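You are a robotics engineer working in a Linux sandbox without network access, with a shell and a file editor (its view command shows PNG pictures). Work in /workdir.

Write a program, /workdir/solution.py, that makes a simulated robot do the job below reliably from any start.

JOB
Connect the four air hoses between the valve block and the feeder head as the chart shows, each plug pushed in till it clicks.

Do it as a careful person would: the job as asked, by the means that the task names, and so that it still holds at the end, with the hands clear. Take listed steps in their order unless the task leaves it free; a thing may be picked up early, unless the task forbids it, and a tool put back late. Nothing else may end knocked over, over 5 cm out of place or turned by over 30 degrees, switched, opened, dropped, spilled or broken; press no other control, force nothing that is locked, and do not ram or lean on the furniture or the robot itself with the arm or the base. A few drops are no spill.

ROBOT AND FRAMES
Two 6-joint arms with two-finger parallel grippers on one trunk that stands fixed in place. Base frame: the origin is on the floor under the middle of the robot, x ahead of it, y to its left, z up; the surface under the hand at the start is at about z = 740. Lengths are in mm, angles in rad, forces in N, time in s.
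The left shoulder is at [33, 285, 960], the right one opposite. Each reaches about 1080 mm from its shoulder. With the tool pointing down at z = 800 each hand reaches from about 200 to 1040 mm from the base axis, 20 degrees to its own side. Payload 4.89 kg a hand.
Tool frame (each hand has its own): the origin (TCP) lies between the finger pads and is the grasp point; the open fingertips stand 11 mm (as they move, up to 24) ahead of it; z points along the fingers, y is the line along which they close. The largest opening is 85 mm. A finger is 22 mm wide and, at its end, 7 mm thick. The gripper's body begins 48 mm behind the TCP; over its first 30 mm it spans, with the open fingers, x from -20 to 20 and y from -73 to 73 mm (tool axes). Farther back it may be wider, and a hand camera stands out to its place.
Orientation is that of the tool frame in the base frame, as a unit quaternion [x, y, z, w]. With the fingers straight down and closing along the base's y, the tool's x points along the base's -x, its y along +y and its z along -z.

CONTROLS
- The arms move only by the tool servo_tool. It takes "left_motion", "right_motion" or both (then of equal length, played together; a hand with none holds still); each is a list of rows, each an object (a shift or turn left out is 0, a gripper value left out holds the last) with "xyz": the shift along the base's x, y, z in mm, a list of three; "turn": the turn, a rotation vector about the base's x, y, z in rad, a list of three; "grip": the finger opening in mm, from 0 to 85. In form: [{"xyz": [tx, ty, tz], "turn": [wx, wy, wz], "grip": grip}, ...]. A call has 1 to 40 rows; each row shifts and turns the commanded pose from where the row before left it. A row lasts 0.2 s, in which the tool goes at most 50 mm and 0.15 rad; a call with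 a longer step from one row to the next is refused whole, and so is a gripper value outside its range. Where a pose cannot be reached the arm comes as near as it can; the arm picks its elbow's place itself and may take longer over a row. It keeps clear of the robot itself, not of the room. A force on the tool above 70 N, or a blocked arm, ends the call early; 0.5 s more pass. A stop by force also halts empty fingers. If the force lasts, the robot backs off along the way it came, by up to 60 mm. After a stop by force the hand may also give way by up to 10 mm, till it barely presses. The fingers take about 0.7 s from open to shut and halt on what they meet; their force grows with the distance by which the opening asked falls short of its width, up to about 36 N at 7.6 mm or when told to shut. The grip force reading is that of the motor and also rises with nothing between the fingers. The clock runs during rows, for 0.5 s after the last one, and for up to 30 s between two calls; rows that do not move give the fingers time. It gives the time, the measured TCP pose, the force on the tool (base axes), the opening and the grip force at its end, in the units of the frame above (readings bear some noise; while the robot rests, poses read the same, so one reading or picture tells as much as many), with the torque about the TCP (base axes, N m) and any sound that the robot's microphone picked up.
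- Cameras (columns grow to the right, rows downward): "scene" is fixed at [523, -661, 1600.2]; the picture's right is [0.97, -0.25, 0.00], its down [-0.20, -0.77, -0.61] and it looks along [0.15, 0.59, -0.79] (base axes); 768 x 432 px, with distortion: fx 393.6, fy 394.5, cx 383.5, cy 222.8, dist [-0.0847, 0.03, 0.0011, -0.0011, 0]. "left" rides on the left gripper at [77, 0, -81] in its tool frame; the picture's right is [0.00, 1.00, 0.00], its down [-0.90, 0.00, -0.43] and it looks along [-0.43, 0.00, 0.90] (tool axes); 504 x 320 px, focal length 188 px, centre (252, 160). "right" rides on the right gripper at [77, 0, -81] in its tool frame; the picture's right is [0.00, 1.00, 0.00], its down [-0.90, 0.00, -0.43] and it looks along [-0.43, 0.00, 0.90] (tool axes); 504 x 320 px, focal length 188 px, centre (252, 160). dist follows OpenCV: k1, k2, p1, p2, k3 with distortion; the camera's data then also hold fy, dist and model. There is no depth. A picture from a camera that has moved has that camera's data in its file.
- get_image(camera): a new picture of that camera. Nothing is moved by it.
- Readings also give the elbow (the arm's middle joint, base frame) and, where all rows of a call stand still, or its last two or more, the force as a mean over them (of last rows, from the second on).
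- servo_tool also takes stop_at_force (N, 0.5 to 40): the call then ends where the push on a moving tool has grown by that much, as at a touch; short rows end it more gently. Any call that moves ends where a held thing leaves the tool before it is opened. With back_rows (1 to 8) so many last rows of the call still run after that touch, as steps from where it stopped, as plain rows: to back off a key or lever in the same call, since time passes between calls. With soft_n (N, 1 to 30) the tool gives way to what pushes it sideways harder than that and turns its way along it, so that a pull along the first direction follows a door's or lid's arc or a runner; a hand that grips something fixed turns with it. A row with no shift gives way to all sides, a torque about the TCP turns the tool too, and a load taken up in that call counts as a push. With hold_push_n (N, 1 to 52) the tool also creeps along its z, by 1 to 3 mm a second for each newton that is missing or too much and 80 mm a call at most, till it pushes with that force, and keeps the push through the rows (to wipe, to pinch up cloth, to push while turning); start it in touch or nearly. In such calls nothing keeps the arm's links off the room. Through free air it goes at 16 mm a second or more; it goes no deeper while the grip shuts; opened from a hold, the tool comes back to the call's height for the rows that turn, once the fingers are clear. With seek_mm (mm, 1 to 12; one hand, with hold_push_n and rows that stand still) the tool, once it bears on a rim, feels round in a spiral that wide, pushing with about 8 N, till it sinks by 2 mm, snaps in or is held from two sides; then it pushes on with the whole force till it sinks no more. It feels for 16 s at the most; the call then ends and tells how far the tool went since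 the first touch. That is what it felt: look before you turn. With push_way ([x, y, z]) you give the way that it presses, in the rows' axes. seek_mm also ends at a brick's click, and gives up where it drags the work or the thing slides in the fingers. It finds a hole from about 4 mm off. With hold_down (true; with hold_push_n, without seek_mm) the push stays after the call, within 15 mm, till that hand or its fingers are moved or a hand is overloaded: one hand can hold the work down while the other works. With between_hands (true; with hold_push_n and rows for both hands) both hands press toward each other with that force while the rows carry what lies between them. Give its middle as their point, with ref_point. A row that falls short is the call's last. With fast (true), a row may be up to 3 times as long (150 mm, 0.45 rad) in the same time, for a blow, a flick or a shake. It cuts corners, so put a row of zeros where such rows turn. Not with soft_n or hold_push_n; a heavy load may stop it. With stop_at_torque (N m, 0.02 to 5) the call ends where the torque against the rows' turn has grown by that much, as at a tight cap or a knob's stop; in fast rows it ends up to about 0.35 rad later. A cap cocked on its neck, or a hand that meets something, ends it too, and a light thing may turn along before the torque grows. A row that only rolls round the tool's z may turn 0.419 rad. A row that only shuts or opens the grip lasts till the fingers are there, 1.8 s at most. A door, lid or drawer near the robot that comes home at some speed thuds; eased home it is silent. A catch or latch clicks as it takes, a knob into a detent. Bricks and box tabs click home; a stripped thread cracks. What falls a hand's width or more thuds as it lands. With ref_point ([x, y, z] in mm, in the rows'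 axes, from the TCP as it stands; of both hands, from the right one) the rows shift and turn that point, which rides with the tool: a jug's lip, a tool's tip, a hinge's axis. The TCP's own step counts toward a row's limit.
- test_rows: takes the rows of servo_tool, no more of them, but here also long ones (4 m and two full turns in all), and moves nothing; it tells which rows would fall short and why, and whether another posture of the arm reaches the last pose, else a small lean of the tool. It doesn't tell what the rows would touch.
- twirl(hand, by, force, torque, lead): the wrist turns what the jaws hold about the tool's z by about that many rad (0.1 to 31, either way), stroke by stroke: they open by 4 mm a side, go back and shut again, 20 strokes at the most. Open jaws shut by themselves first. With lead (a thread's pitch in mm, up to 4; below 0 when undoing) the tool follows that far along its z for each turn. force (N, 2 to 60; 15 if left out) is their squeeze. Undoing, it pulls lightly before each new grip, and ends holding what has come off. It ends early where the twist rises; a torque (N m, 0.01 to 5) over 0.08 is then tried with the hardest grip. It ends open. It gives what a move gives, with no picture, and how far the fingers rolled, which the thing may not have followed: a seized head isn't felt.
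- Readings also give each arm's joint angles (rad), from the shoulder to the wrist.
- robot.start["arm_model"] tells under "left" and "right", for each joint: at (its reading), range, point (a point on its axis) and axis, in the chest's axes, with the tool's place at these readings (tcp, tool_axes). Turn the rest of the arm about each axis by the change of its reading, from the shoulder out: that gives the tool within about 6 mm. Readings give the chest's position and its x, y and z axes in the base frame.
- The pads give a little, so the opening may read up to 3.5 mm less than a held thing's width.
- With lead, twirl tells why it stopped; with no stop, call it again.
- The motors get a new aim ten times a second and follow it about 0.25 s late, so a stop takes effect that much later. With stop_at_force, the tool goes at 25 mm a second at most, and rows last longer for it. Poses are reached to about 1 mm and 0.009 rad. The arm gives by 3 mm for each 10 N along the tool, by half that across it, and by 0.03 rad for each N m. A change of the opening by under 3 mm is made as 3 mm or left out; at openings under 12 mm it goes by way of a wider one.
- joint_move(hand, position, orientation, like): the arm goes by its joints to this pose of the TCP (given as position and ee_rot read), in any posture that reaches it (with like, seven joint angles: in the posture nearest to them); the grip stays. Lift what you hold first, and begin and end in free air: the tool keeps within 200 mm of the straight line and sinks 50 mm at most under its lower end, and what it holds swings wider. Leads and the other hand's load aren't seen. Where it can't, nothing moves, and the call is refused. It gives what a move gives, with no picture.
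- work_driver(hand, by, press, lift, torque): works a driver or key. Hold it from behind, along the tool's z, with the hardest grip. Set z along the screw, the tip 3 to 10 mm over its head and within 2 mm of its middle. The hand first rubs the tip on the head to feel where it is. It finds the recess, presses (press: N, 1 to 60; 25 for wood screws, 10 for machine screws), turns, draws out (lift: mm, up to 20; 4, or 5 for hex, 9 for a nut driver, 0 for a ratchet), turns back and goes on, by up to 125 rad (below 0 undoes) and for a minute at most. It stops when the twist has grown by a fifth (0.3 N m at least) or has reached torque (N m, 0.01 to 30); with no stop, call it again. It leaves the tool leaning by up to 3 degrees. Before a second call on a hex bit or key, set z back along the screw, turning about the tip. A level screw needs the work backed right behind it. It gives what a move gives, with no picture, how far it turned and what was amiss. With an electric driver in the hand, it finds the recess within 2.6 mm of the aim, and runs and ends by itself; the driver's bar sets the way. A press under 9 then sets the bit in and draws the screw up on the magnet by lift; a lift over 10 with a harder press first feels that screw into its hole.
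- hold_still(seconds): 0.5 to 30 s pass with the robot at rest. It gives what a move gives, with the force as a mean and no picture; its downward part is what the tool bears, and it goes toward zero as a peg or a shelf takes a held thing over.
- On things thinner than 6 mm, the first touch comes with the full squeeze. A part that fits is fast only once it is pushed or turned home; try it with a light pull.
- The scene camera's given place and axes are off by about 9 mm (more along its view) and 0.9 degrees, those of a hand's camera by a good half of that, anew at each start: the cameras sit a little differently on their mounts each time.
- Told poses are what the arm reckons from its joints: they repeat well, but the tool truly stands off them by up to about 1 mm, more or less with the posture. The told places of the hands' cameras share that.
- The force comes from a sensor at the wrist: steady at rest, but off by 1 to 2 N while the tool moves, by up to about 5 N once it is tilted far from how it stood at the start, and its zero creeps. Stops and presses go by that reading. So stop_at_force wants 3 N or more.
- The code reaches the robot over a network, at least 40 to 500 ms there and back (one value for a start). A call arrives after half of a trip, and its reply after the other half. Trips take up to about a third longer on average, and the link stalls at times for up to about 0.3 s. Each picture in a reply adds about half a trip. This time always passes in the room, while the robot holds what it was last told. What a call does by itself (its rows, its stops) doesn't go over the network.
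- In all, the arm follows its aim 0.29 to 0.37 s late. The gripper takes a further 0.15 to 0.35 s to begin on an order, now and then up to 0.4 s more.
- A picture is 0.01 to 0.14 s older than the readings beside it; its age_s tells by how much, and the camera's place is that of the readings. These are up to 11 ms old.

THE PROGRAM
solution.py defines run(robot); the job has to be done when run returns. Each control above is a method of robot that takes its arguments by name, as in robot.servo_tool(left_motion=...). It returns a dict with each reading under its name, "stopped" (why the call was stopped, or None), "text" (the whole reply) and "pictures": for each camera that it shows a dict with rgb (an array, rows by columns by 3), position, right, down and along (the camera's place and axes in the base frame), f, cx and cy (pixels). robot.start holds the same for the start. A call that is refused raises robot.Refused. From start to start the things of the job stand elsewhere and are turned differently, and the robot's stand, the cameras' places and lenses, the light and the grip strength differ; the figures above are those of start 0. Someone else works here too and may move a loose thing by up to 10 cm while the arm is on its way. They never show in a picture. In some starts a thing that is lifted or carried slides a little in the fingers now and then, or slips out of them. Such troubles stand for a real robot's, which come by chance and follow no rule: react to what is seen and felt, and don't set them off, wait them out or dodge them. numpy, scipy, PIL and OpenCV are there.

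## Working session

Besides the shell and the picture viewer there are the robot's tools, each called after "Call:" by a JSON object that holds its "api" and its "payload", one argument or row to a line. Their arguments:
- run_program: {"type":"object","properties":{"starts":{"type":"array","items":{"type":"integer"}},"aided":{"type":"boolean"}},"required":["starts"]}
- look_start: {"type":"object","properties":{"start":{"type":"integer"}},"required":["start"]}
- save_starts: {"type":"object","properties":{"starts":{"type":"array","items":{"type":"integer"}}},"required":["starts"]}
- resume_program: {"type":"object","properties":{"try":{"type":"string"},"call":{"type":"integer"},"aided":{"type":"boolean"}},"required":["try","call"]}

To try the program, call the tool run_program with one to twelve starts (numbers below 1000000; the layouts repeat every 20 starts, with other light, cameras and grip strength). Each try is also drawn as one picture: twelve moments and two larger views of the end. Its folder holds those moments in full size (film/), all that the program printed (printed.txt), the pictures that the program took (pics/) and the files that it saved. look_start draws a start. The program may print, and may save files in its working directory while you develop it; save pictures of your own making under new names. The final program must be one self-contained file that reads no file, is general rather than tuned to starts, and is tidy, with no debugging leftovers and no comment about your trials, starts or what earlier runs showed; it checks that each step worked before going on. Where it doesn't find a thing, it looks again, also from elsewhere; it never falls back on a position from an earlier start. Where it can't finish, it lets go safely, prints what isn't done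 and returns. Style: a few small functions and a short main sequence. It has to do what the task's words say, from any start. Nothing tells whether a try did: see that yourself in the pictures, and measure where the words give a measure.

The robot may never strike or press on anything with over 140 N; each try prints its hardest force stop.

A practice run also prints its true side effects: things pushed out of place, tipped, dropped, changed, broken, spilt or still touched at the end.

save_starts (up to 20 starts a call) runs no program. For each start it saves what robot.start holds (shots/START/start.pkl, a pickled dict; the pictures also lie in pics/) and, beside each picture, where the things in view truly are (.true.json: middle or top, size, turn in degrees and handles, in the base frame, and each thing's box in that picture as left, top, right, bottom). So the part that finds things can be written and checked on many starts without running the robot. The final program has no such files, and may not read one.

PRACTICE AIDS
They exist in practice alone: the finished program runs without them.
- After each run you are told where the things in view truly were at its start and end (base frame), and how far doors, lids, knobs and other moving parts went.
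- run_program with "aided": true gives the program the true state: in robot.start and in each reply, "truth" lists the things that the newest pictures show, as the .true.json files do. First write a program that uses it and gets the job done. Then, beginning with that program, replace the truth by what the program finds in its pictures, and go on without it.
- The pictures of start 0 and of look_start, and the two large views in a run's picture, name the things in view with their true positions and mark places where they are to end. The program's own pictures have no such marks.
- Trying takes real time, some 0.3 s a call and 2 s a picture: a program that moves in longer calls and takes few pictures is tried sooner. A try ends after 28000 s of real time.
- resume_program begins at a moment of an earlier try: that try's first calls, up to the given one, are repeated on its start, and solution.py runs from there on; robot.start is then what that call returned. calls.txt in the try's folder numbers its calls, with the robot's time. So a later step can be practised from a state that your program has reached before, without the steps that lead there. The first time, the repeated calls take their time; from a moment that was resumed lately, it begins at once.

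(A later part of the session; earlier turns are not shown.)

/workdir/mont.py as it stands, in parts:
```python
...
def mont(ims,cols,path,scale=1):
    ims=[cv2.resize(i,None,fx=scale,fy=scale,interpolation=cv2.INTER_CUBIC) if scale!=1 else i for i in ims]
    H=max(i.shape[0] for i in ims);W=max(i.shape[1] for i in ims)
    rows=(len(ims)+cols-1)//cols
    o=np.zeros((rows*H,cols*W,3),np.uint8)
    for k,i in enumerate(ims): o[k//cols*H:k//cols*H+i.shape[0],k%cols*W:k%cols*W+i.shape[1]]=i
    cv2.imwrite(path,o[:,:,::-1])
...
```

View /workdir/v/m.png

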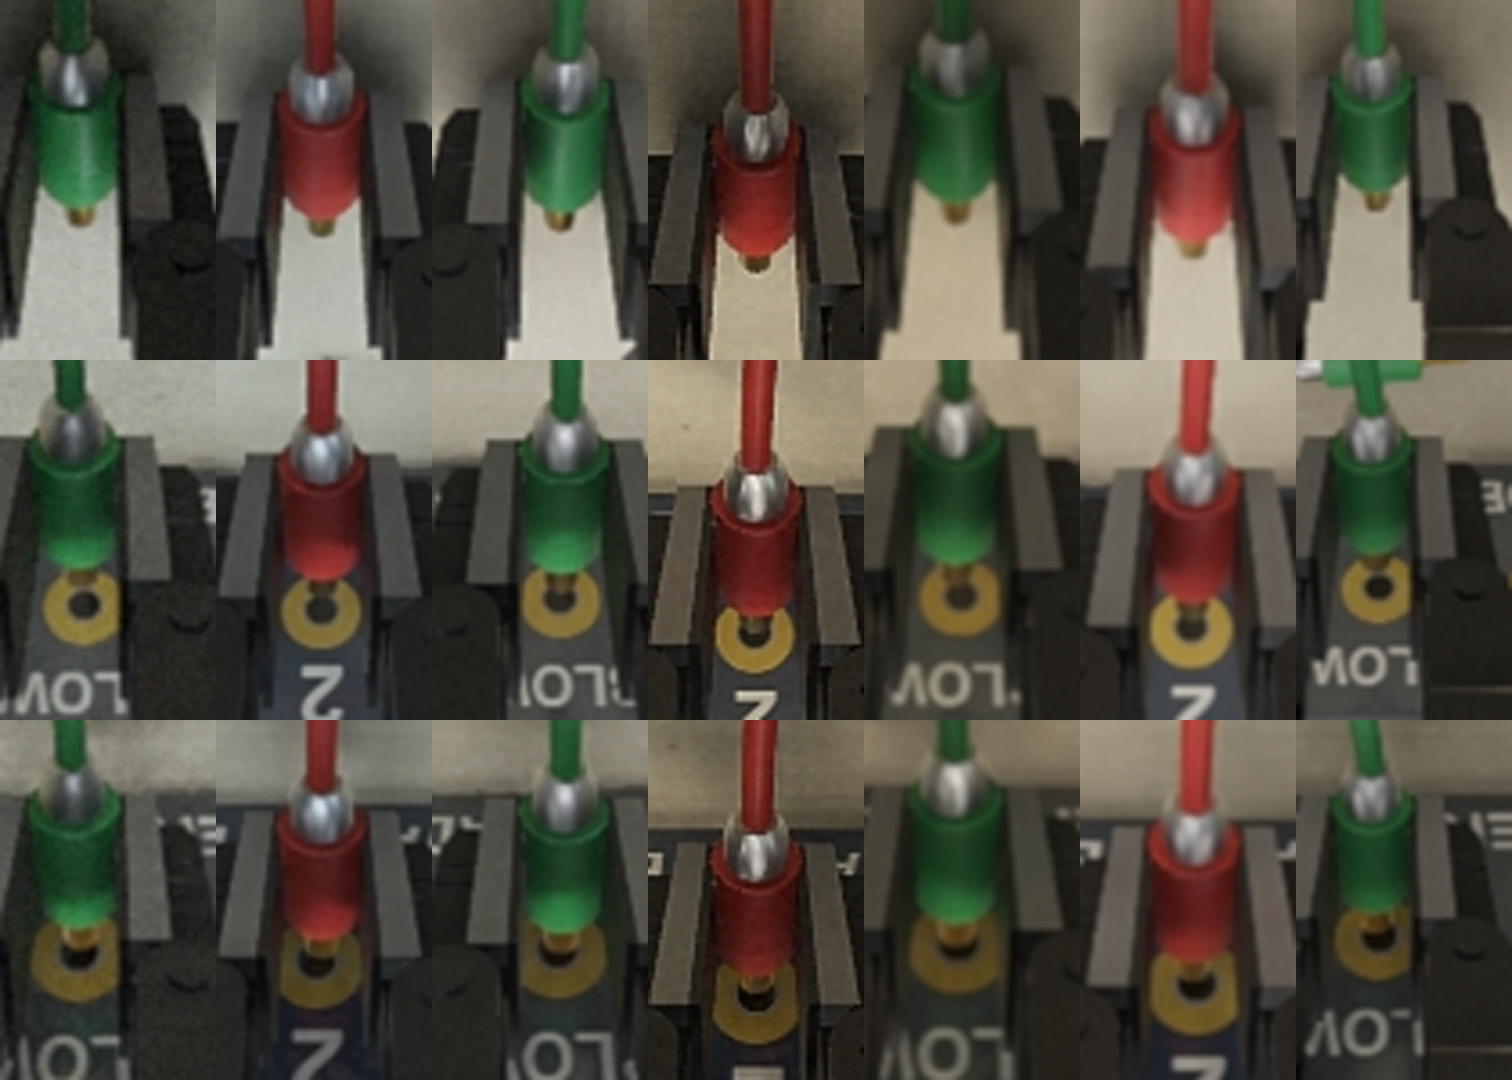

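```bash
cd /workdir && ls && cat p_base.py && cat p_dev.py && cat common.py
```

```text
ba1.py
common.py
devlib.py
exp1.py
exp2.py
exp3.py
exp4.py
exp5.py
exp6.py
exp7.py
lay.py
m1.py
m2.py
mont.py
p_base.py
p_dev.py
pics
runs
shots
solution.py
start0
v
import cv2
import numpy as np
from scipy.optimize import least_squares
from scipy.spatial.transform import Rotation

UP = np.array([0.0, 0.0, 1.0])
BENCH = 740.0
PORT_Z, PORT_PITCH, RING_IN, RING_OUT = BENCH + 46.7, 46.0, 4.7, 10.4
SIDE = {"left": 1.0, "right": -1.0}


def heading(yaw, pitch=0.0):
    return np.array([np.cos(yaw) * np.cos(pitch), np.sin(yaw) * np.cos(pitch), np.sin(pitch)])


def left_of(yaw):
    return heading(yaw + np.pi / 2)


def wrap(angle):
    return (angle + np.pi) % (2 * np.pi) - np.pi


def tool_axes(yaw, lean=0.0):
    z, y = heading(yaw, lean - np.pi / 2), left_of(yaw)
    return np.column_stack([np.cross(y, z), y, z])


class View:
    def __init__(self, hand, picture, mount):
        self.hand, self.raw, self.mount = hand, picture, mount
        self.rgb = np.asarray(picture["rgb"], np.float32)
        self.centre = np.array([picture["cx"], picture["cy"]]) - 0.5

    def camera(self, mount=None):
        mount = self.mount if mount is None else mount
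        axes = np.column_stack([self.raw[k] for k in ("right", "down", "along")])
        return (self.raw["position"] + axes @ mount[:3],
                axes @ Rotation.from_rotvec(mount[3:6]).as_matrix(), self.raw["f"] * (1 + mount[6]))

    def project(self, points, mount=None):
        place, axes, focal = self.camera(mount)
        q = (points - place) @ axes
        return q[..., :2] / np.maximum(q[..., 2:], 1e-3) * focal + self.centre

    def sample(self, image, points):
        uv = np.clip(self.project(points), -1e4, 1e4).astype(np.float32)
        return cv2.remap(image, uv[..., 0], uv[..., 1], cv2.INTER_LINEAR)


def ports(block, z=PORT_Z):
    return np.array([block[0], block[1], z]) + np.outer([1.5, 0.5, -0.5, -1.5], PORT_PITCH * left_of(block[2]))


def yellowness(view):
    r, g, b = np.moveaxis(view.rgb, 2, 0)
    return np.clip(np.minimum(r, 1.25 * g) - b, 0, None)


def port_rows(view):
    step = 3.0
    x, y = np.meshgrid(np.arange(480, 980, step), np.arange(-450, 520, step))
    grid = np.dstack([x, y, np.full_like(x, PORT_Z)])
    bright = view.rgb.max(2)
    tint = yellowness(view) / (bright + 20)
    turn = np.arange(8) * np.pi / 4
    circle = np.column_stack([0 * turn, np.cos(turn), np.sin(turn)])
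    on = np.sort([view.sample(tint, grid + 7.3 * c) for c in circle], 0)[:6].mean(0)
    off = np.sort([view.sample(tint, grid + 15.0 * c) for c in circle], 0)[2:7].mean(0)
    ring = np.clip(on - off, -0.1, 0.3)
    best, best_yaw = np.full(x.shape, -1.0), np.zeros(x.shape)
    for yaw in np.radians(np.arange(-60, 61, 2.0)):
        shifts = ports([0, 0, yaw])[:, :2] / step
        hits = [cv2.warpAffine(ring, np.float32([[1, 0, -u], [0, 1, -v]]), ring.shape[::-1]) for u, v in shifts]
        score = np.mean(hits, 0)
        best_yaw[score > best] = yaw
        best = np.maximum(best, score)
    rows = []
    for _ in range(2):
        k = np.unravel_index(best.argmax(), best.shape)
        rows.append((float(best[k]), np.array([x[k], y[k], best_yaw[k]])))
        best[np.hypot(x - x[k], y - y[k]) < 170] = -1
    return rows


def ring_near(view, port, yaw, reach):
    step, half = 0.4, 33
    span = np.arange(-half - int(reach / step), half + int(reach / step) + 1) * step
    across, up = np.meshgrid(span, span)
    patch = view.sample(yellowness(view), port + across[..., None] * left_of(yaw) + up[..., None] * UP)
    radius = np.hypot(*np.mgrid[-half:half + 1, -half:half + 1]) * step
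    place, _, focal = view.camera()
    blur = 0.8 * np.linalg.norm(port - place) / focal / step
    model = cv2.GaussianBlur(((radius > RING_IN) & (radius < RING_OUT)).astype(np.float32), (0, 0), blur)
    match = cv2.matchTemplate(patch, model, cv2.TM_CCOEFF_NORMED)
    i, j = np.array(np.unravel_index(match[1:-1, 1:-1].argmax(), np.array(match.shape) - 2)) + 1
    peak = lambda a, b, c: np.clip(0.5 * (a - c) / min(a - 2 * b + c, -1e-9), -1, 1)
    up = span[i + half] + step * peak(*match[i - 1:i + 2, j])
    across = span[j + half] + step * peak(*match[i, j - 1:j + 2])
    return float(match[i, j]), view.project(port + across * left_of(yaw) + up * UP)
import pickle, time
def extra(o): return [x for x in o['text'].split('\n') if not x.startswith(('left','right','chest','clock'))]
class Rig:
    def __init__(s,robot):
        s.robot=robot; s.state=robot.start; s.log=[]; s.mount={h:np.zeros(7) for h in SIDE}
    def pose(s,h):
        return np.array(s.state[h+'_position']),Rotation.from_quat(s.state[h+'_ee_rot']).as_matrix()
    def force(s,h): return np.array(s.state.get(h+'_mean force',s.state[h+'_contact_force']))
    def rows(s,h,p,R=None,grip=None,step=45,n=None):
        p0,R0=s.pose(h)
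        d=np.array(p)-p0; w=np.zeros(3) if R is None else Rotation.from_matrix(R@R0.T).as_rotvec()
        n=n or int(max(1,np.ceil(np.linalg.norm(d)/step),np.ceil(np.linalg.norm(w)/0.14)))
        rows=[{'xyz':(d/n).tolist(),'turn':(w/n).tolist()} for _ in range(n)]
        if grip is not None: rows[0]['grip']=grip
        return rows
    def servo(s,h,rows,quiet=False,**k):
        s.state=L=s.robot.servo_tool(**{h+'_motion':rows},**k)
        if not quiet: print(f"t={L['clock']}",h,L[h+'_position'],'F',s.force(h),'M',L[h+'_moment'],'w',L[h+'_width'],extra(L))
        return L
    def move(s,h,p,R=None,grip=None,step=45,n=None,**k):
        return s.servo(h,s.rows(h,p,R,grip,step,n),**k)
    def look(s,c,tag=''):
        o=s.robot.get_image(camera=c)
        pic=dict(o['pictures'][c]); pic['tag']=tag; pic['cam']=c; pic['truth']=o.get('truth')
        pic['last']={k:v for k,v in s.state.items() if k not in('pictures',)}
        s.log.append(pic); s.truth=o.get('truth')
        return View(c,pic,s.mount.get(c,np.zeros(7)))
    def save(s): pickle.dump(s.log,open('log.pkl','wb'))

def adjust(rig,blocks,views):
    for reach in (16,6,3):
        obs=[]
        for v in views:
            for i,b in enumerate(blocks):
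                for j,P in enumerate(ports(b)):
                    to=P-v.camera()[0]
                    if np.linalg.norm(to)<400 and to@heading(b[2])>0.4*np.linalg.norm(to):
                        q,uv=ring_near(v,P,b[2],reach)
                        if q>(0.8 if reach>3 else 0.9): obs.append((v,i,j,uv))
        sig=np.array([4,4,4,.008,.008,.008,.004])
        def res(x):
            m={'left':x[:7],'right':x[7:14]}
            return np.concatenate([(v.project(ports(x[14+3*i:17+3*i],x[20])[j],m[v.hand])-uv)/0.4 for v,i,j,uv in obs]+[x[:7]/sig,x[7:14]/sig,[(x[20]-PORT_Z)/2]])
        x=np.r_[rig.mount['left'],rig.mount['right'],blocks[0],blocks[1],PORT_Z]
        s=least_squares(res,x,loss='soft_l1',x_scale='jac'); x=s.x
        rig.mount['left'][:]=x[:7]; rig.mount['right'][:]=x[7:14]; blocks=[x[14:17],x[17:20]]
        print(len(obs),np.round(x,3).tolist(),'rms',np.sqrt(np.mean(s.fun**2))*0.4)
    return blocks
def survey(rig):
    for h in SIDE: rig.move(h,[430,SIDE[h]*430,1080],tool_axes(0))
    rig.move('left',[480,100,980],tool_axes(0,np.radians(32)))
    v=rig.look('left','wide'); rows=port_rows(v); print(rows)
    blocks=sorted([b for s,b in rows],key=lambda b:-b[1])
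    views=[]
    for h in SIDE:
        b=blocks[0 if h=='left' else 1]; c=ports(b).mean(0); mid=(ports(blocks[0]).mean(0)+ports(blocks[1]).mean(0))/2
        for aim,yaw,lean,back,z in [(mid,0,35,150,130),(c,b[2],30,90,85),(c,b[2]+0.5,25,70,100),(c,b[2]-0.5,25,70,100),(c,b[2],0,60,130)]:
            rig.move(h,aim-back*heading(yaw)+z*UP,tool_axes(yaw,np.radians(lean)))
            views.append(rig.look(h,'cal'))
        rig.move(h,[430,SIDE[h]*430,1080],tool_axes(0))
    return adjust(rig,blocks,views)
import json,pickle,numpy as np
def truth(s):
    T={}
    for c in ['scene','left','right']:
        for t in json.load(open(f'shots/{s}/pics/000_{c}.true.json'))['things']:
            T[(t['name'],tuple(t['centre']))]=t
    return list(T.values())
def start(s): return pickle.load(open(f'shots/{s}/start.pkl','rb'))
```

```bash
cd /workdir && cat exp7.py && cat exp5.py && cat lay.py && cat mont.py && ls runs shots
```

```text
def run(robot):
    rig=Rig(robot); H='left'; O='right'
    try:
        b=[591.293, 18.038, 0.174]
        t=np.radians(15); n=heading(b[2]); l=left_of(b[2]); P=ports(b,788.2)[1]-0.6*l; R=tool_axes(b[2],t); G=-19.6*R[:,2]
        A=np.array([n,l,UP])
        def tr(tag):
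            rig.look(H,tag); print(tag,[(t['centre'],t['tilt'],t['yaw']) for t in rig.truth if t['name'] in('red plug','valve block') and t['centre'][2]>760])
        def push(steps,fmax,off,after=0):
            f0=rig.force(H); out=[]; heard=False
            for d in steps:
                o=rig.servo(H,[{'xyz':(n*d).tolist()},{},{}],quiet=True)
                q=A@(rig.pose(H)[0]-G+off*n-P); f=A@(rig.force(H)-f0)
                out.append(f"{q[0]:.1f},{q[2]:.1f}:{-f[0]:.0f},{f[1]:.0f},{f[2]:.0f},h{rig.force(O)@n:.0f}{o.get('heard','')}")
                if (o.get('heard') and not after) or -f[0]>fmax: break
            print(' | '.join(out))
        rig.move(H,P-31*n+G,R,step=20,quiet=True); rig.move(H,P-30*n+G,R,quiet=True); tr('pre')
        push([2]*14,15,27); tr('stage1')
        rig.servo(H,[{'xyz':(n*(rig.force(H)@n)*0.3).tolist()}],quiet=True)
        rig.servo(H,[{'grip':24}],quiet=True); tr('open')
        Rh=Rotation.from_rotvec(n*np.radians(35)).as_matrix()@tool_axes(b[2])
        tip=P+96*n-40*l; tip[2]=BENCH+66; tcp=tip-23.5*Rh[:,2]
        rows=rig.rows(O,tcp+150*UP-60*l,Rh,grip=0); print(robot.test_rows(right_motion=rows)['text'])
        rig.servo(O,rows); rig.move(O,tcp+60*UP,Rh)
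        print(robot.test_rows(right_motion=rig.rows(O,tcp+60*l,Rh,step=10))['text'])
        rig.move(O,tcp,Rh,stop_at_force=8)
        rig.servo(O,[{'xyz':(-n*3).tolist()}]*5,stop_at_force=6); print('rear',(rig.pose(O)[0]+23.5*Rh[:,2]-P)@n-11)
        rig.look('scene'); rig.look(O)
        rig.move(H,P-44*n+G-2*UP,R,quiet=True)
        rig.servo(H,[{'grip':0}]); tr('behind')
        push([2]*24,50,51.5,after=1); tr('stage2')
        rig.look('scene')
    finally:
        rig.save()
CFG={5:([747.554, 247.207, 0.358],),2:([591.293, 18.038, 0.174],)}
def run(robot):
    rig=Rig(robot); H='left'
    try:
        b=CFG[5 if rig.pose(H)[0][0]>620 else 2][0]
        t=np.radians(15); P=ports(b,787.0+DZ)[1]; n=heading(b[2]); R=tool_axes(b[2],t); G=-19.6*R[:,2]
        A=np.array([n,left_of(b[2]),UP])
        def tr(tag):
            rig.look(H,tag); print(tag,[(t['centre'],t['tilt'],t['yaw']) for t in rig.truth if t['name'] in('red plug','valve block') and t['centre'][2]>760])
        def push(steps,fmax,off):
            f0=rig.force(H); out=[]
            for d in steps:
                o=rig.servo(H,[{'xyz':(n*d).tolist()},{},{}],quiet=True)
                q=A@(rig.pose(H)[0]-G+off*n-P); f=A@(rig.force(H)-f0)
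                out.append(f"{q[0]:.1f},{q[2]:.1f}:{-f[0]:.0f},{f[1]:.0f},{f[2]:.0f}{o.get('heard','')}")
                if o.get('heard') or -f[0]>fmax: break
            print(' | '.join(out))
        rig.move(H,P-31*n+G,R,step=20,quiet=True); rig.move(H,P-30*n+G,R,quiet=True); tr('pre')
        push([2]*14,15,27); tr('stage1')
        rig.servo(H,[{'xyz':(n*(rig.force(H)@n)*0.3).tolist()}],quiet=True)
        rig.servo(H,[{'grip':24}],quiet=True); tr('open')
        rig.move(H,P-49*n+G,R,quiet=True)
        rig.servo(H,[{'grip':GW}]); tr('behind')
        push([2]*20,45,51.5); tr('stage2')
    finally:
        rig.save()
from common import *
import os,cv2
from p_base import *
def layouts():
    B={};P={}
    for s in sorted(map(int,os.listdir('shots'))):
        for t in truth(s):
            if t['name'] in('valve block','feeder head'):
                a=np.radians(t['yaw']+90); c=np.array(t['centre'][:2])-40*heading(a)[:2]
                B.setdefault(s%20,{})[t['name'][0]]=np.array([*c,a])
    return B
if __name__=='__main__':
    B=layouts()
    from mont import mont
    ims=[]
    for s in range(20):
        im=np.full((240,380,3),255,np.uint8); px=lambda p:(int(190-(p[1]-30)/3),int(240-(p[0]-340)/3))
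        txt=''
        for k,b in B[s].items():
            n=heading(b[2]);l=left_of(b[2]);o=np.array([*b[:2],0])
            cv2.polylines(im,[np.array([px(o+u*l+v*n) for u,v in((100,0),(100,80),(-100,80),(-100,0))])],True,(0,0,0))
            for p in ports(b): cv2.line(im,px(p),px(p-50*n),(150,150,150))
        for t in truth(s):
            if 'plug' in t['name']:
                h=heading(np.radians(t['yaw']+90)); c=np.array(t['centre'])
                col={'r':(255,0,0),'g':(0,160,0),'b':(0,0,255),'y':(220,190,0)}[t['name'][0]]
                cv2.line(im,px(c+24*h),px(c-24*h),col,4); cv2.line(im,px(c),px(c-150*h),col,1)
        cv2.putText(im,str(s),(5,20),0,.6,(0,0,0),2); ims.append(im)
        if len(B[s])==2:
            v,f=B[s]['v'],B[s]['f']
            def clear(p,a,b):
                n=heading(b[2]);l=left_of(b[2]);o=np.array([*b[:2],0]); out=[]
                for d in(13,35,60,110):
                    q=p-d*heading(a)-o; out.append(int(np.hypot(max(abs(q@l)-100,0),max(abs(q@n-40)-40,0))))
                return out
            V,F=ports(v),ports(f)
            print(s,'V4',clear(V[3],v[2],f),'LIFT',clear(F[0],f[2],v),'L->FOOT',int(np.hypot(*(F[3][:2]-[60,420]))),'R->V2',int(np.hypot(*(V[1][:2]-[60,-420]))),'spans',[int(np.linalg.norm(V[i]-F[j])) for i,j in((0,1),(1,0),(2,3),(3,2))])
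    mont(ims,4,'v/m.png')
import sys,pickle,cv2,numpy as np
def mont(ims,cols,path,scale=1):
    ims=[cv2.resize(i,None,fx=scale,fy=scale,interpolation=cv2.INTER_CUBIC) if scale!=1 else i for i in ims]
    H=max(i.shape[0] for i in ims);W=max(i.shape[1] for i in ims)
    rows=(len(ims)+cols-1)//cols
    o=np.zeros((rows*H,cols*W,3),np.uint8)
    for k,i in enumerate(ims): o[k//cols*H:k//cols*H+i.shape[0],k%cols*W:k%cols*W+i.shape[1]]=i
    cv2.imwrite(path,o[:,:,::-1])
if __name__=='__main__':
    L=pickle.load(open(sys.argv[1]+'/log.pkl','rb'))
    idx=eval(sys.argv[2]); ims=[]
    for k in idx:
        i=np.array(L[k]['rgb']).copy(); cv2.putText(i,f"{k} {L[k]['tag']}",(3,12),0,0.4,(255,0,0),1); ims.append(i)
    mont(ims,int(sys.argv[3]),'v/m.png',float(sys.argv[4]) if len(sys.argv)>4 else 1)
runs:
002_start0
003_start0
004_start0
005_start1
005_start2
005_start5
005_start8
006_start5
007_start2
008_start2
009_start2

shots:
0
1
10
11
12
13
14
15
16
17
18
19
2
23
25
26
28
3
30
31
33
38
4
43
45
46
48
5
53
58
6
7
8
9
```

View /workdir/start0/pics/000_scene.png

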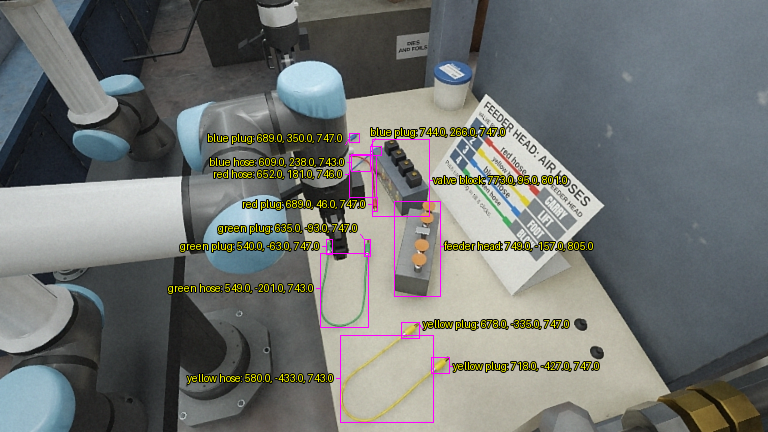

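```bash
cd /workdir && python3 -c "
import pickle
for s in (1,2,5,8):
    L=pickle.load(open(f'runs/005_start{s}/log.pkl','rb'))
    print(s,[(k,l['tag'],l['cam']) for k,l in enumerate(L)])
"; cat exp4.py; python3 lay.py
```

```text
1 [(0, 'wide', 'left'), (1, 'cal', 'left'), (2, 'cal', 'left'), (3, 'cal', 'left'), (4, 'cal', 'left'), (5, 'cal', 'left'), (6, 'cal', 'right'), (7, 'cal', 'right'), (8, 'cal', 'right'), (9, 'cal', 'right'), (10, 'cal', 'right'), (11, 'over', 'left'), (12, 'above', 'left'), (13, 'near', 'left'), (14, 'grip', 'left'), (15, 'pre', 'left'), (16, 'pre2', 'left'), (17, 'in', 'left'), (18, 'up', 'left'), (19, 'over', 'right'), (20, 'above', 'right'), (21, 'near', 'right'), (22, 'grip', 'right'), (23, 'pre', 'right'), (24, 'pre2', 'right'), (25, 'in', 'right'), (26, 'up', 'right')]
2 [(0, 'wide', 'left'), (1, 'cal', 'left'), (2, 'cal', 'left'), (3, 'cal', 'left'), (4, 'cal', 'left'), (5, 'cal', 'left'), (6, 'cal', 'right'), (7, 'cal', 'right'), (8, 'cal', 'right'), (9, 'cal', 'right'), (10, 'cal', 'right'), (11, 'over', 'left'), (12, 'above', 'left'), (13, 'near', 'left'), (14, 'grip', 'left'), (15, 'pre', 'left'), (16, 'pre2', 'left'), (17, 'in', 'left'), (18, 'up', 'left'), (19, 'over', 'right'), (20, 'above', 'right'), (21, 'near', 'right'), (22, 'grip', 'right'), (23, 'pre', 'right'), (24, 'pre2', 'right'), (25, 'in', 'right'), (26, 'up', 'right')]
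5 [(0, 'wide', 'left'), (1, 'cal', 'left'), (2, 'cal', 'left'), (3, 'cal', 'left'), (4, 'cal', 'left'), (5, 'cal', 'left'), (6, 'cal', 'right'), (7, 'cal', 'right'), (8, 'cal', 'right'), (9, 'cal', 'right'), (10, 'cal', 'right'), (11, 'over', 'left'), (12, 'above', 'left'), (13, 'near', 'left'), (14, 'grip', 'left'), (15, 'pre', 'left'), (16, 'pre2', 'left'), (17, 'in', 'left'), (18, 'up', 'left'), (19, 'over', 'right'), (20, 'above', 'right'), (21, 'near', 'right'), (22, 'grip', 'right'), (23, 'pre', 'right'), (24, 'pre2', 'right'), (25, 'in', 'right'), (26, 'up', 'right')]
8 [(0, 'wide', 'left'), (1, 'cal', 'left'), (2, 'cal', 'left'), (3, 'cal', 'left'), (4, 'cal', 'left'), (5, 'cal', 'left'), (6, 'cal', 'right'), (7, 'cal', 'right'), (8, 'cal', 'right'), (9, 'cal', 'right'), (10, 'cal', 'right'), (11, 'over', 'left'), (12, 'above', 'left'), (13, 'near', 'left'), (14, 'grip', 'left'), (15, 'pre', 'left'), (16, 'pre2', 'left'), (17, 'in', 'left'), (18, 'up', 'left'), (19, 'over', 'right'), (20, 'above', 'right'), (21, 'near', 'right'), (22, 'grip', 'right'), (23, 'pre', 'right'), (24, 'pre2', 'right'), (25, 'in', 'right'), (26, 'up', 'right')]
def run(robot):
    rig=Rig(robot)
    try:
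        blocks=survey(rig)
        T=[t for p in rig.log for t in p['truth']]
        for H,col,bi,pj in (('left','red',0,1),('right','green',1,2)):
            rig.move(H,[520,SIDE[H]*100,1000],tool_axes(0)); rig.look(H,'over')
            pl=[t for t in rig.truth if t['name']==col+' plug']
            pl=min(pl,key=lambda t:t['centre'][0])
            t=np.radians(15); yaw=wrap(np.radians(pl['yaw']+90)); c=np.array(pl['centre'])-2.5*heading(yaw); c[2]=747.4
            R=tool_axes(yaw,t); G=-19.5*R[:,2]
            rig.move(H,c+G+150*UP,R,grip=30); rig.look(H,'above')
            rig.move(H,c+G+50*UP,R); rig.look(H,'near')
            rig.move(H,c+G+5*UP,R)
            rig.servo(H,[{'xyz':[0,0,-2]}]*5,stop_at_force=4)
            rig.servo(H,[{'xyz':[0,0,1.0]},{'grip':0}])
            p,Rm=rig.pose(H); inhand=Rm.T@(c-p); print('inhand',inhand); rig.look(H,'grip')
            rig.servo(H,[{'xyz':[0,0,20]}]*3)
            b=blocks[bi]; P=ports(b)[pj]; n=heading(b[2]); R=tool_axes(b[2],t); inhand[1]=0; G=-R@inhand
            rig.move(H,P-60*n+G+15*UP,R,step=20); rig.look(H,'pre')
            rig.move(H,P-31*n+G,R,step=20); rig.move(H,P-30*n+G,R); rig.look(H,'pre2')
            f0=rig.force(H); A=np.array([n,left_of(b[2]),UP]); after=0
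            for i in range(34):
                o=rig.servo(H,[{'xyz':(n*(2 if i<4 else 1)).tolist()},{},{}],quiet=True)
                print('  ',np.round(A@(rig.pose(H)[0]-G+27*n-P),1),np.round(A@(rig.force(H)-f0),1),o.get('heard',''))
                after+=bool(after or o.get('heard'))
                if after>9 or (A@(rig.pose(H)[0]-G+27*n-P))[0]>21: break
            rig.look(H,'in')
            print([(t['name'],t['centre'],t['yaw'],t['tilt']) for t in rig.truth if t['name'] in(col+' plug','valve block','feeder head')])
            rig.servo(H,[{'xyz':(n*(rig.force(H)@n)*0.3).tolist()}])
            rig.servo(H,[{'grip':26}])
            rig.servo(H,[{'xyz':(-R[:,2]*30).tolist()}]*3); rig.look(H,'up')
            rig.move(H,[430,SIDE[H]*430,1080],tool_axes(0),grip=85)
    finally:
        rig.save()
0 V4 [72, 79, 93, 131] LIFT [63, 63, 71, 105] L->FOOT 878 R->V2 854 spans [274, 188, 271, 184]
1 V4 [80, 94, 113, 150] LIFT [47, 34, 34, 67] L->FOOT 731 R->V2 894 spans [259, 179, 248, 162]
2 V4 [50, 60, 79, 122] LIFT [47, 54, 71, 113] L->FOOT 882 R->V2 699 spans [261, 169, 261, 169]
3 V4 [86, 98, 115, 156] LIFT [72, 69, 73, 100] L->FOOT 934 R->V2 797 spans [289, 199, 287, 196]
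4 V4 [83, 100, 121, 166] LIFT [60, 61, 63, 90] L->FOOT 861 R->V2 831 spans [279, 189, 279, 189]
5 V4 [58, 52, 46, 60] LIFT [98, 116, 138, 184] L->FOOT 824 R->V2 968 spans [272, 184, 278, 192]
6 V4 [83, 99, 117, 152] LIFT [45, 30, 26, 59] L->FOOT 868 R->V2 963 spans [256, 178, 242, 157]
7 V4 [96, 113, 134, 180] LIFT [59, 51, 44, 62] L->FOOT 785 R->V2 854 spans [277, 192, 270, 182]
8 V4 [76, 91, 110, 154] LIFT [63, 65, 72, 104] L->FOOT 819 R->V2 918 spans [279, 188, 280, 189]
9 V4 [72, 83, 101, 141] LIFT [53, 49, 55, 90] L->FOOT 713 R->V2 844 spans [267, 183, 262, 174]
10 V4 [116, 138, 163, 213] LIFT [17, 12, 14, 19] L->FOOT 890 R->V2 776 spans [250, 169, 253, 174]
11 V4 [58, 65, 81, 121] LIFT [60, 69, 85, 127] L->FOOT 829 R->V2 871 spans [272, 180, 272, 180]
12 V4 [72, 87, 107, 151] LIFT [60, 64, 72, 106] L->FOOT 931 R->V2 832 spans [276, 184, 277, 186]
14 V4 [91, 106, 125, 168] LIFT [69, 64, 63, 86] L->FOOT 894 R->V2 819 spans [287, 198, 284, 193]
15 V4 [69, 74, 85, 121] LIFT [74, 85, 102, 144] L->FOOT 831 R->V2 891 spans [284, 192, 283, 191]
16 V4 [105, 124, 147, 194] LIFT [51, 46, 41, 48] L->FOOT 897 R->V2 789 spans [275, 190, 269, 182]
17 V4 [44, 51, 68, 111] LIFT [48, 59, 77, 121] L->FOOT 799 R->V2 835 spans [256, 165, 256, 166]
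18 V4 [67, 62, 67, 97] LIFT [81, 91, 107, 146] L->FOOT 848 R->V2 819 spans [277, 188, 282, 195]
19 V4 [66, 78, 97, 140] LIFT [56, 57, 67, 104] L->FOOT 876 R->V2 887 spans [273, 182, 272, 180]
```

View /workdir/v/m.png

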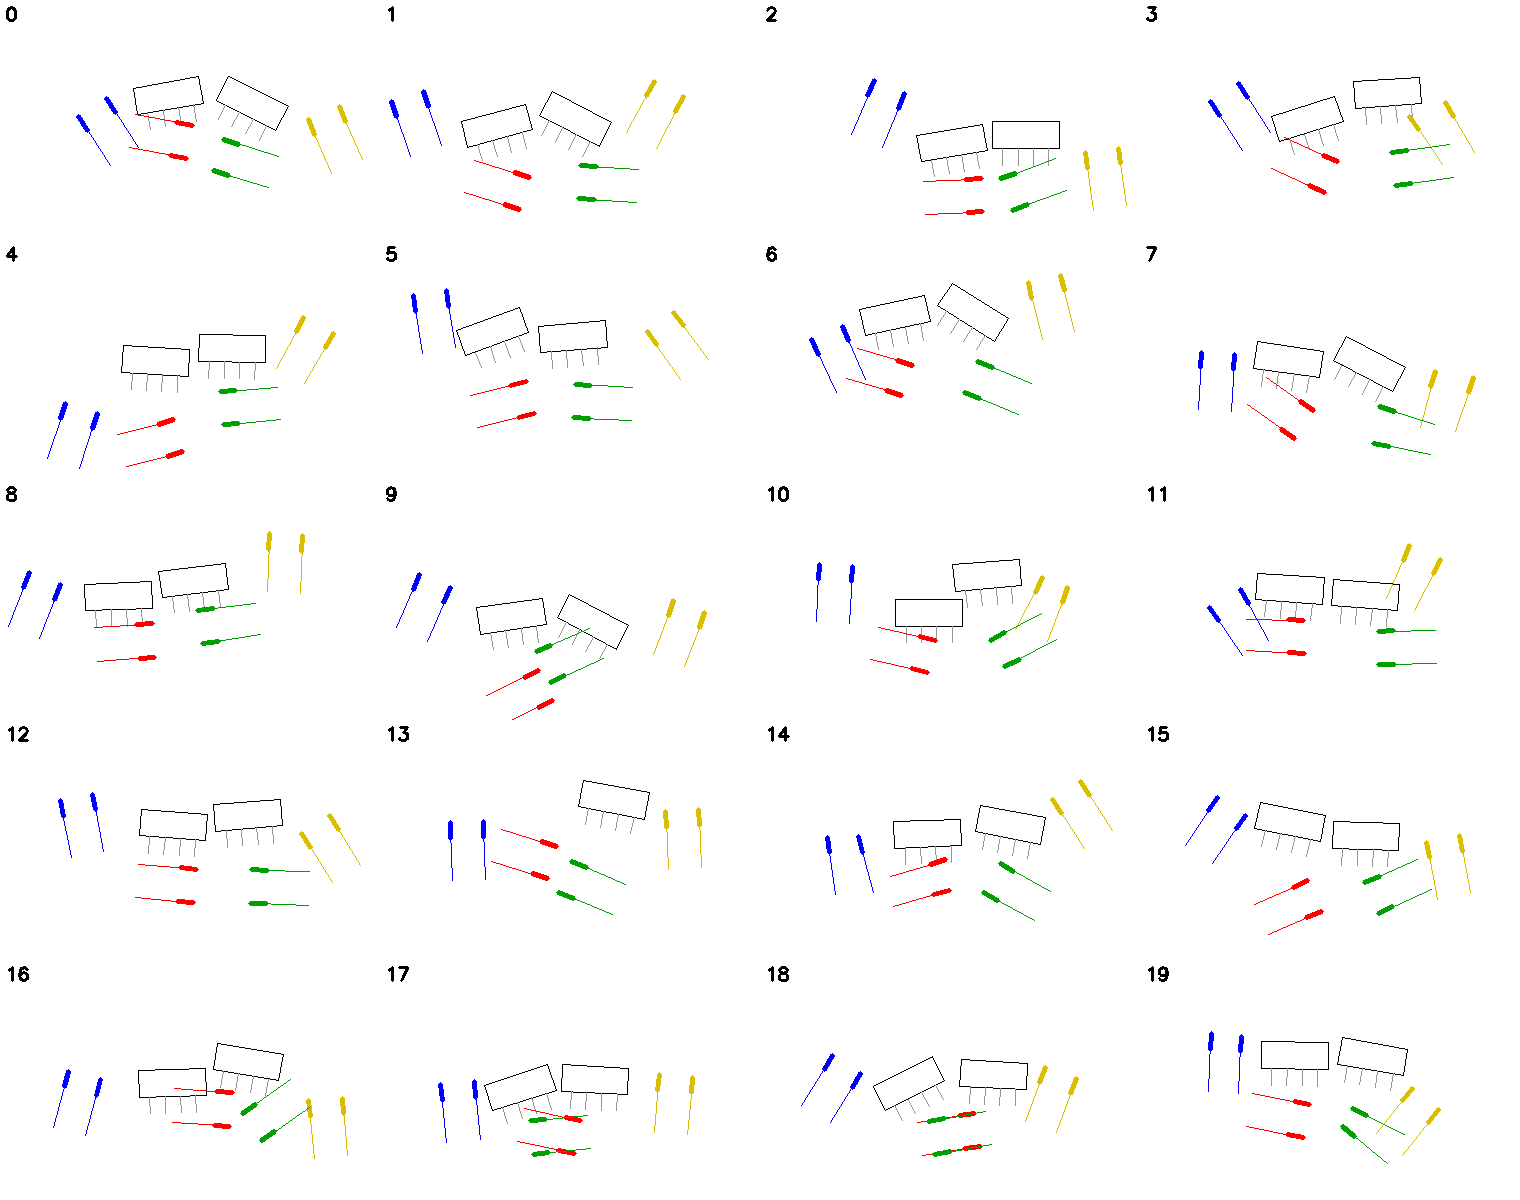

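```bash
cd /workdir && cat > m3.py <<'E'
import pickle,numpy as np,cv2
from mont import mont
ims=[]
for s,idx in ((5,[11,12,13]),(8,[19,20,21]),(1,[11,12,13]),(2,[19,20,21])):
    L=pickle.load(open(f'runs/005_start{s}/log.pkl','rb'))
    for k in idx: ims.append(np.array(L[k]['rgb']))
mont(ims,3,'v/m2.png')
E
python3 m3.py
```

```text
(no output)
```

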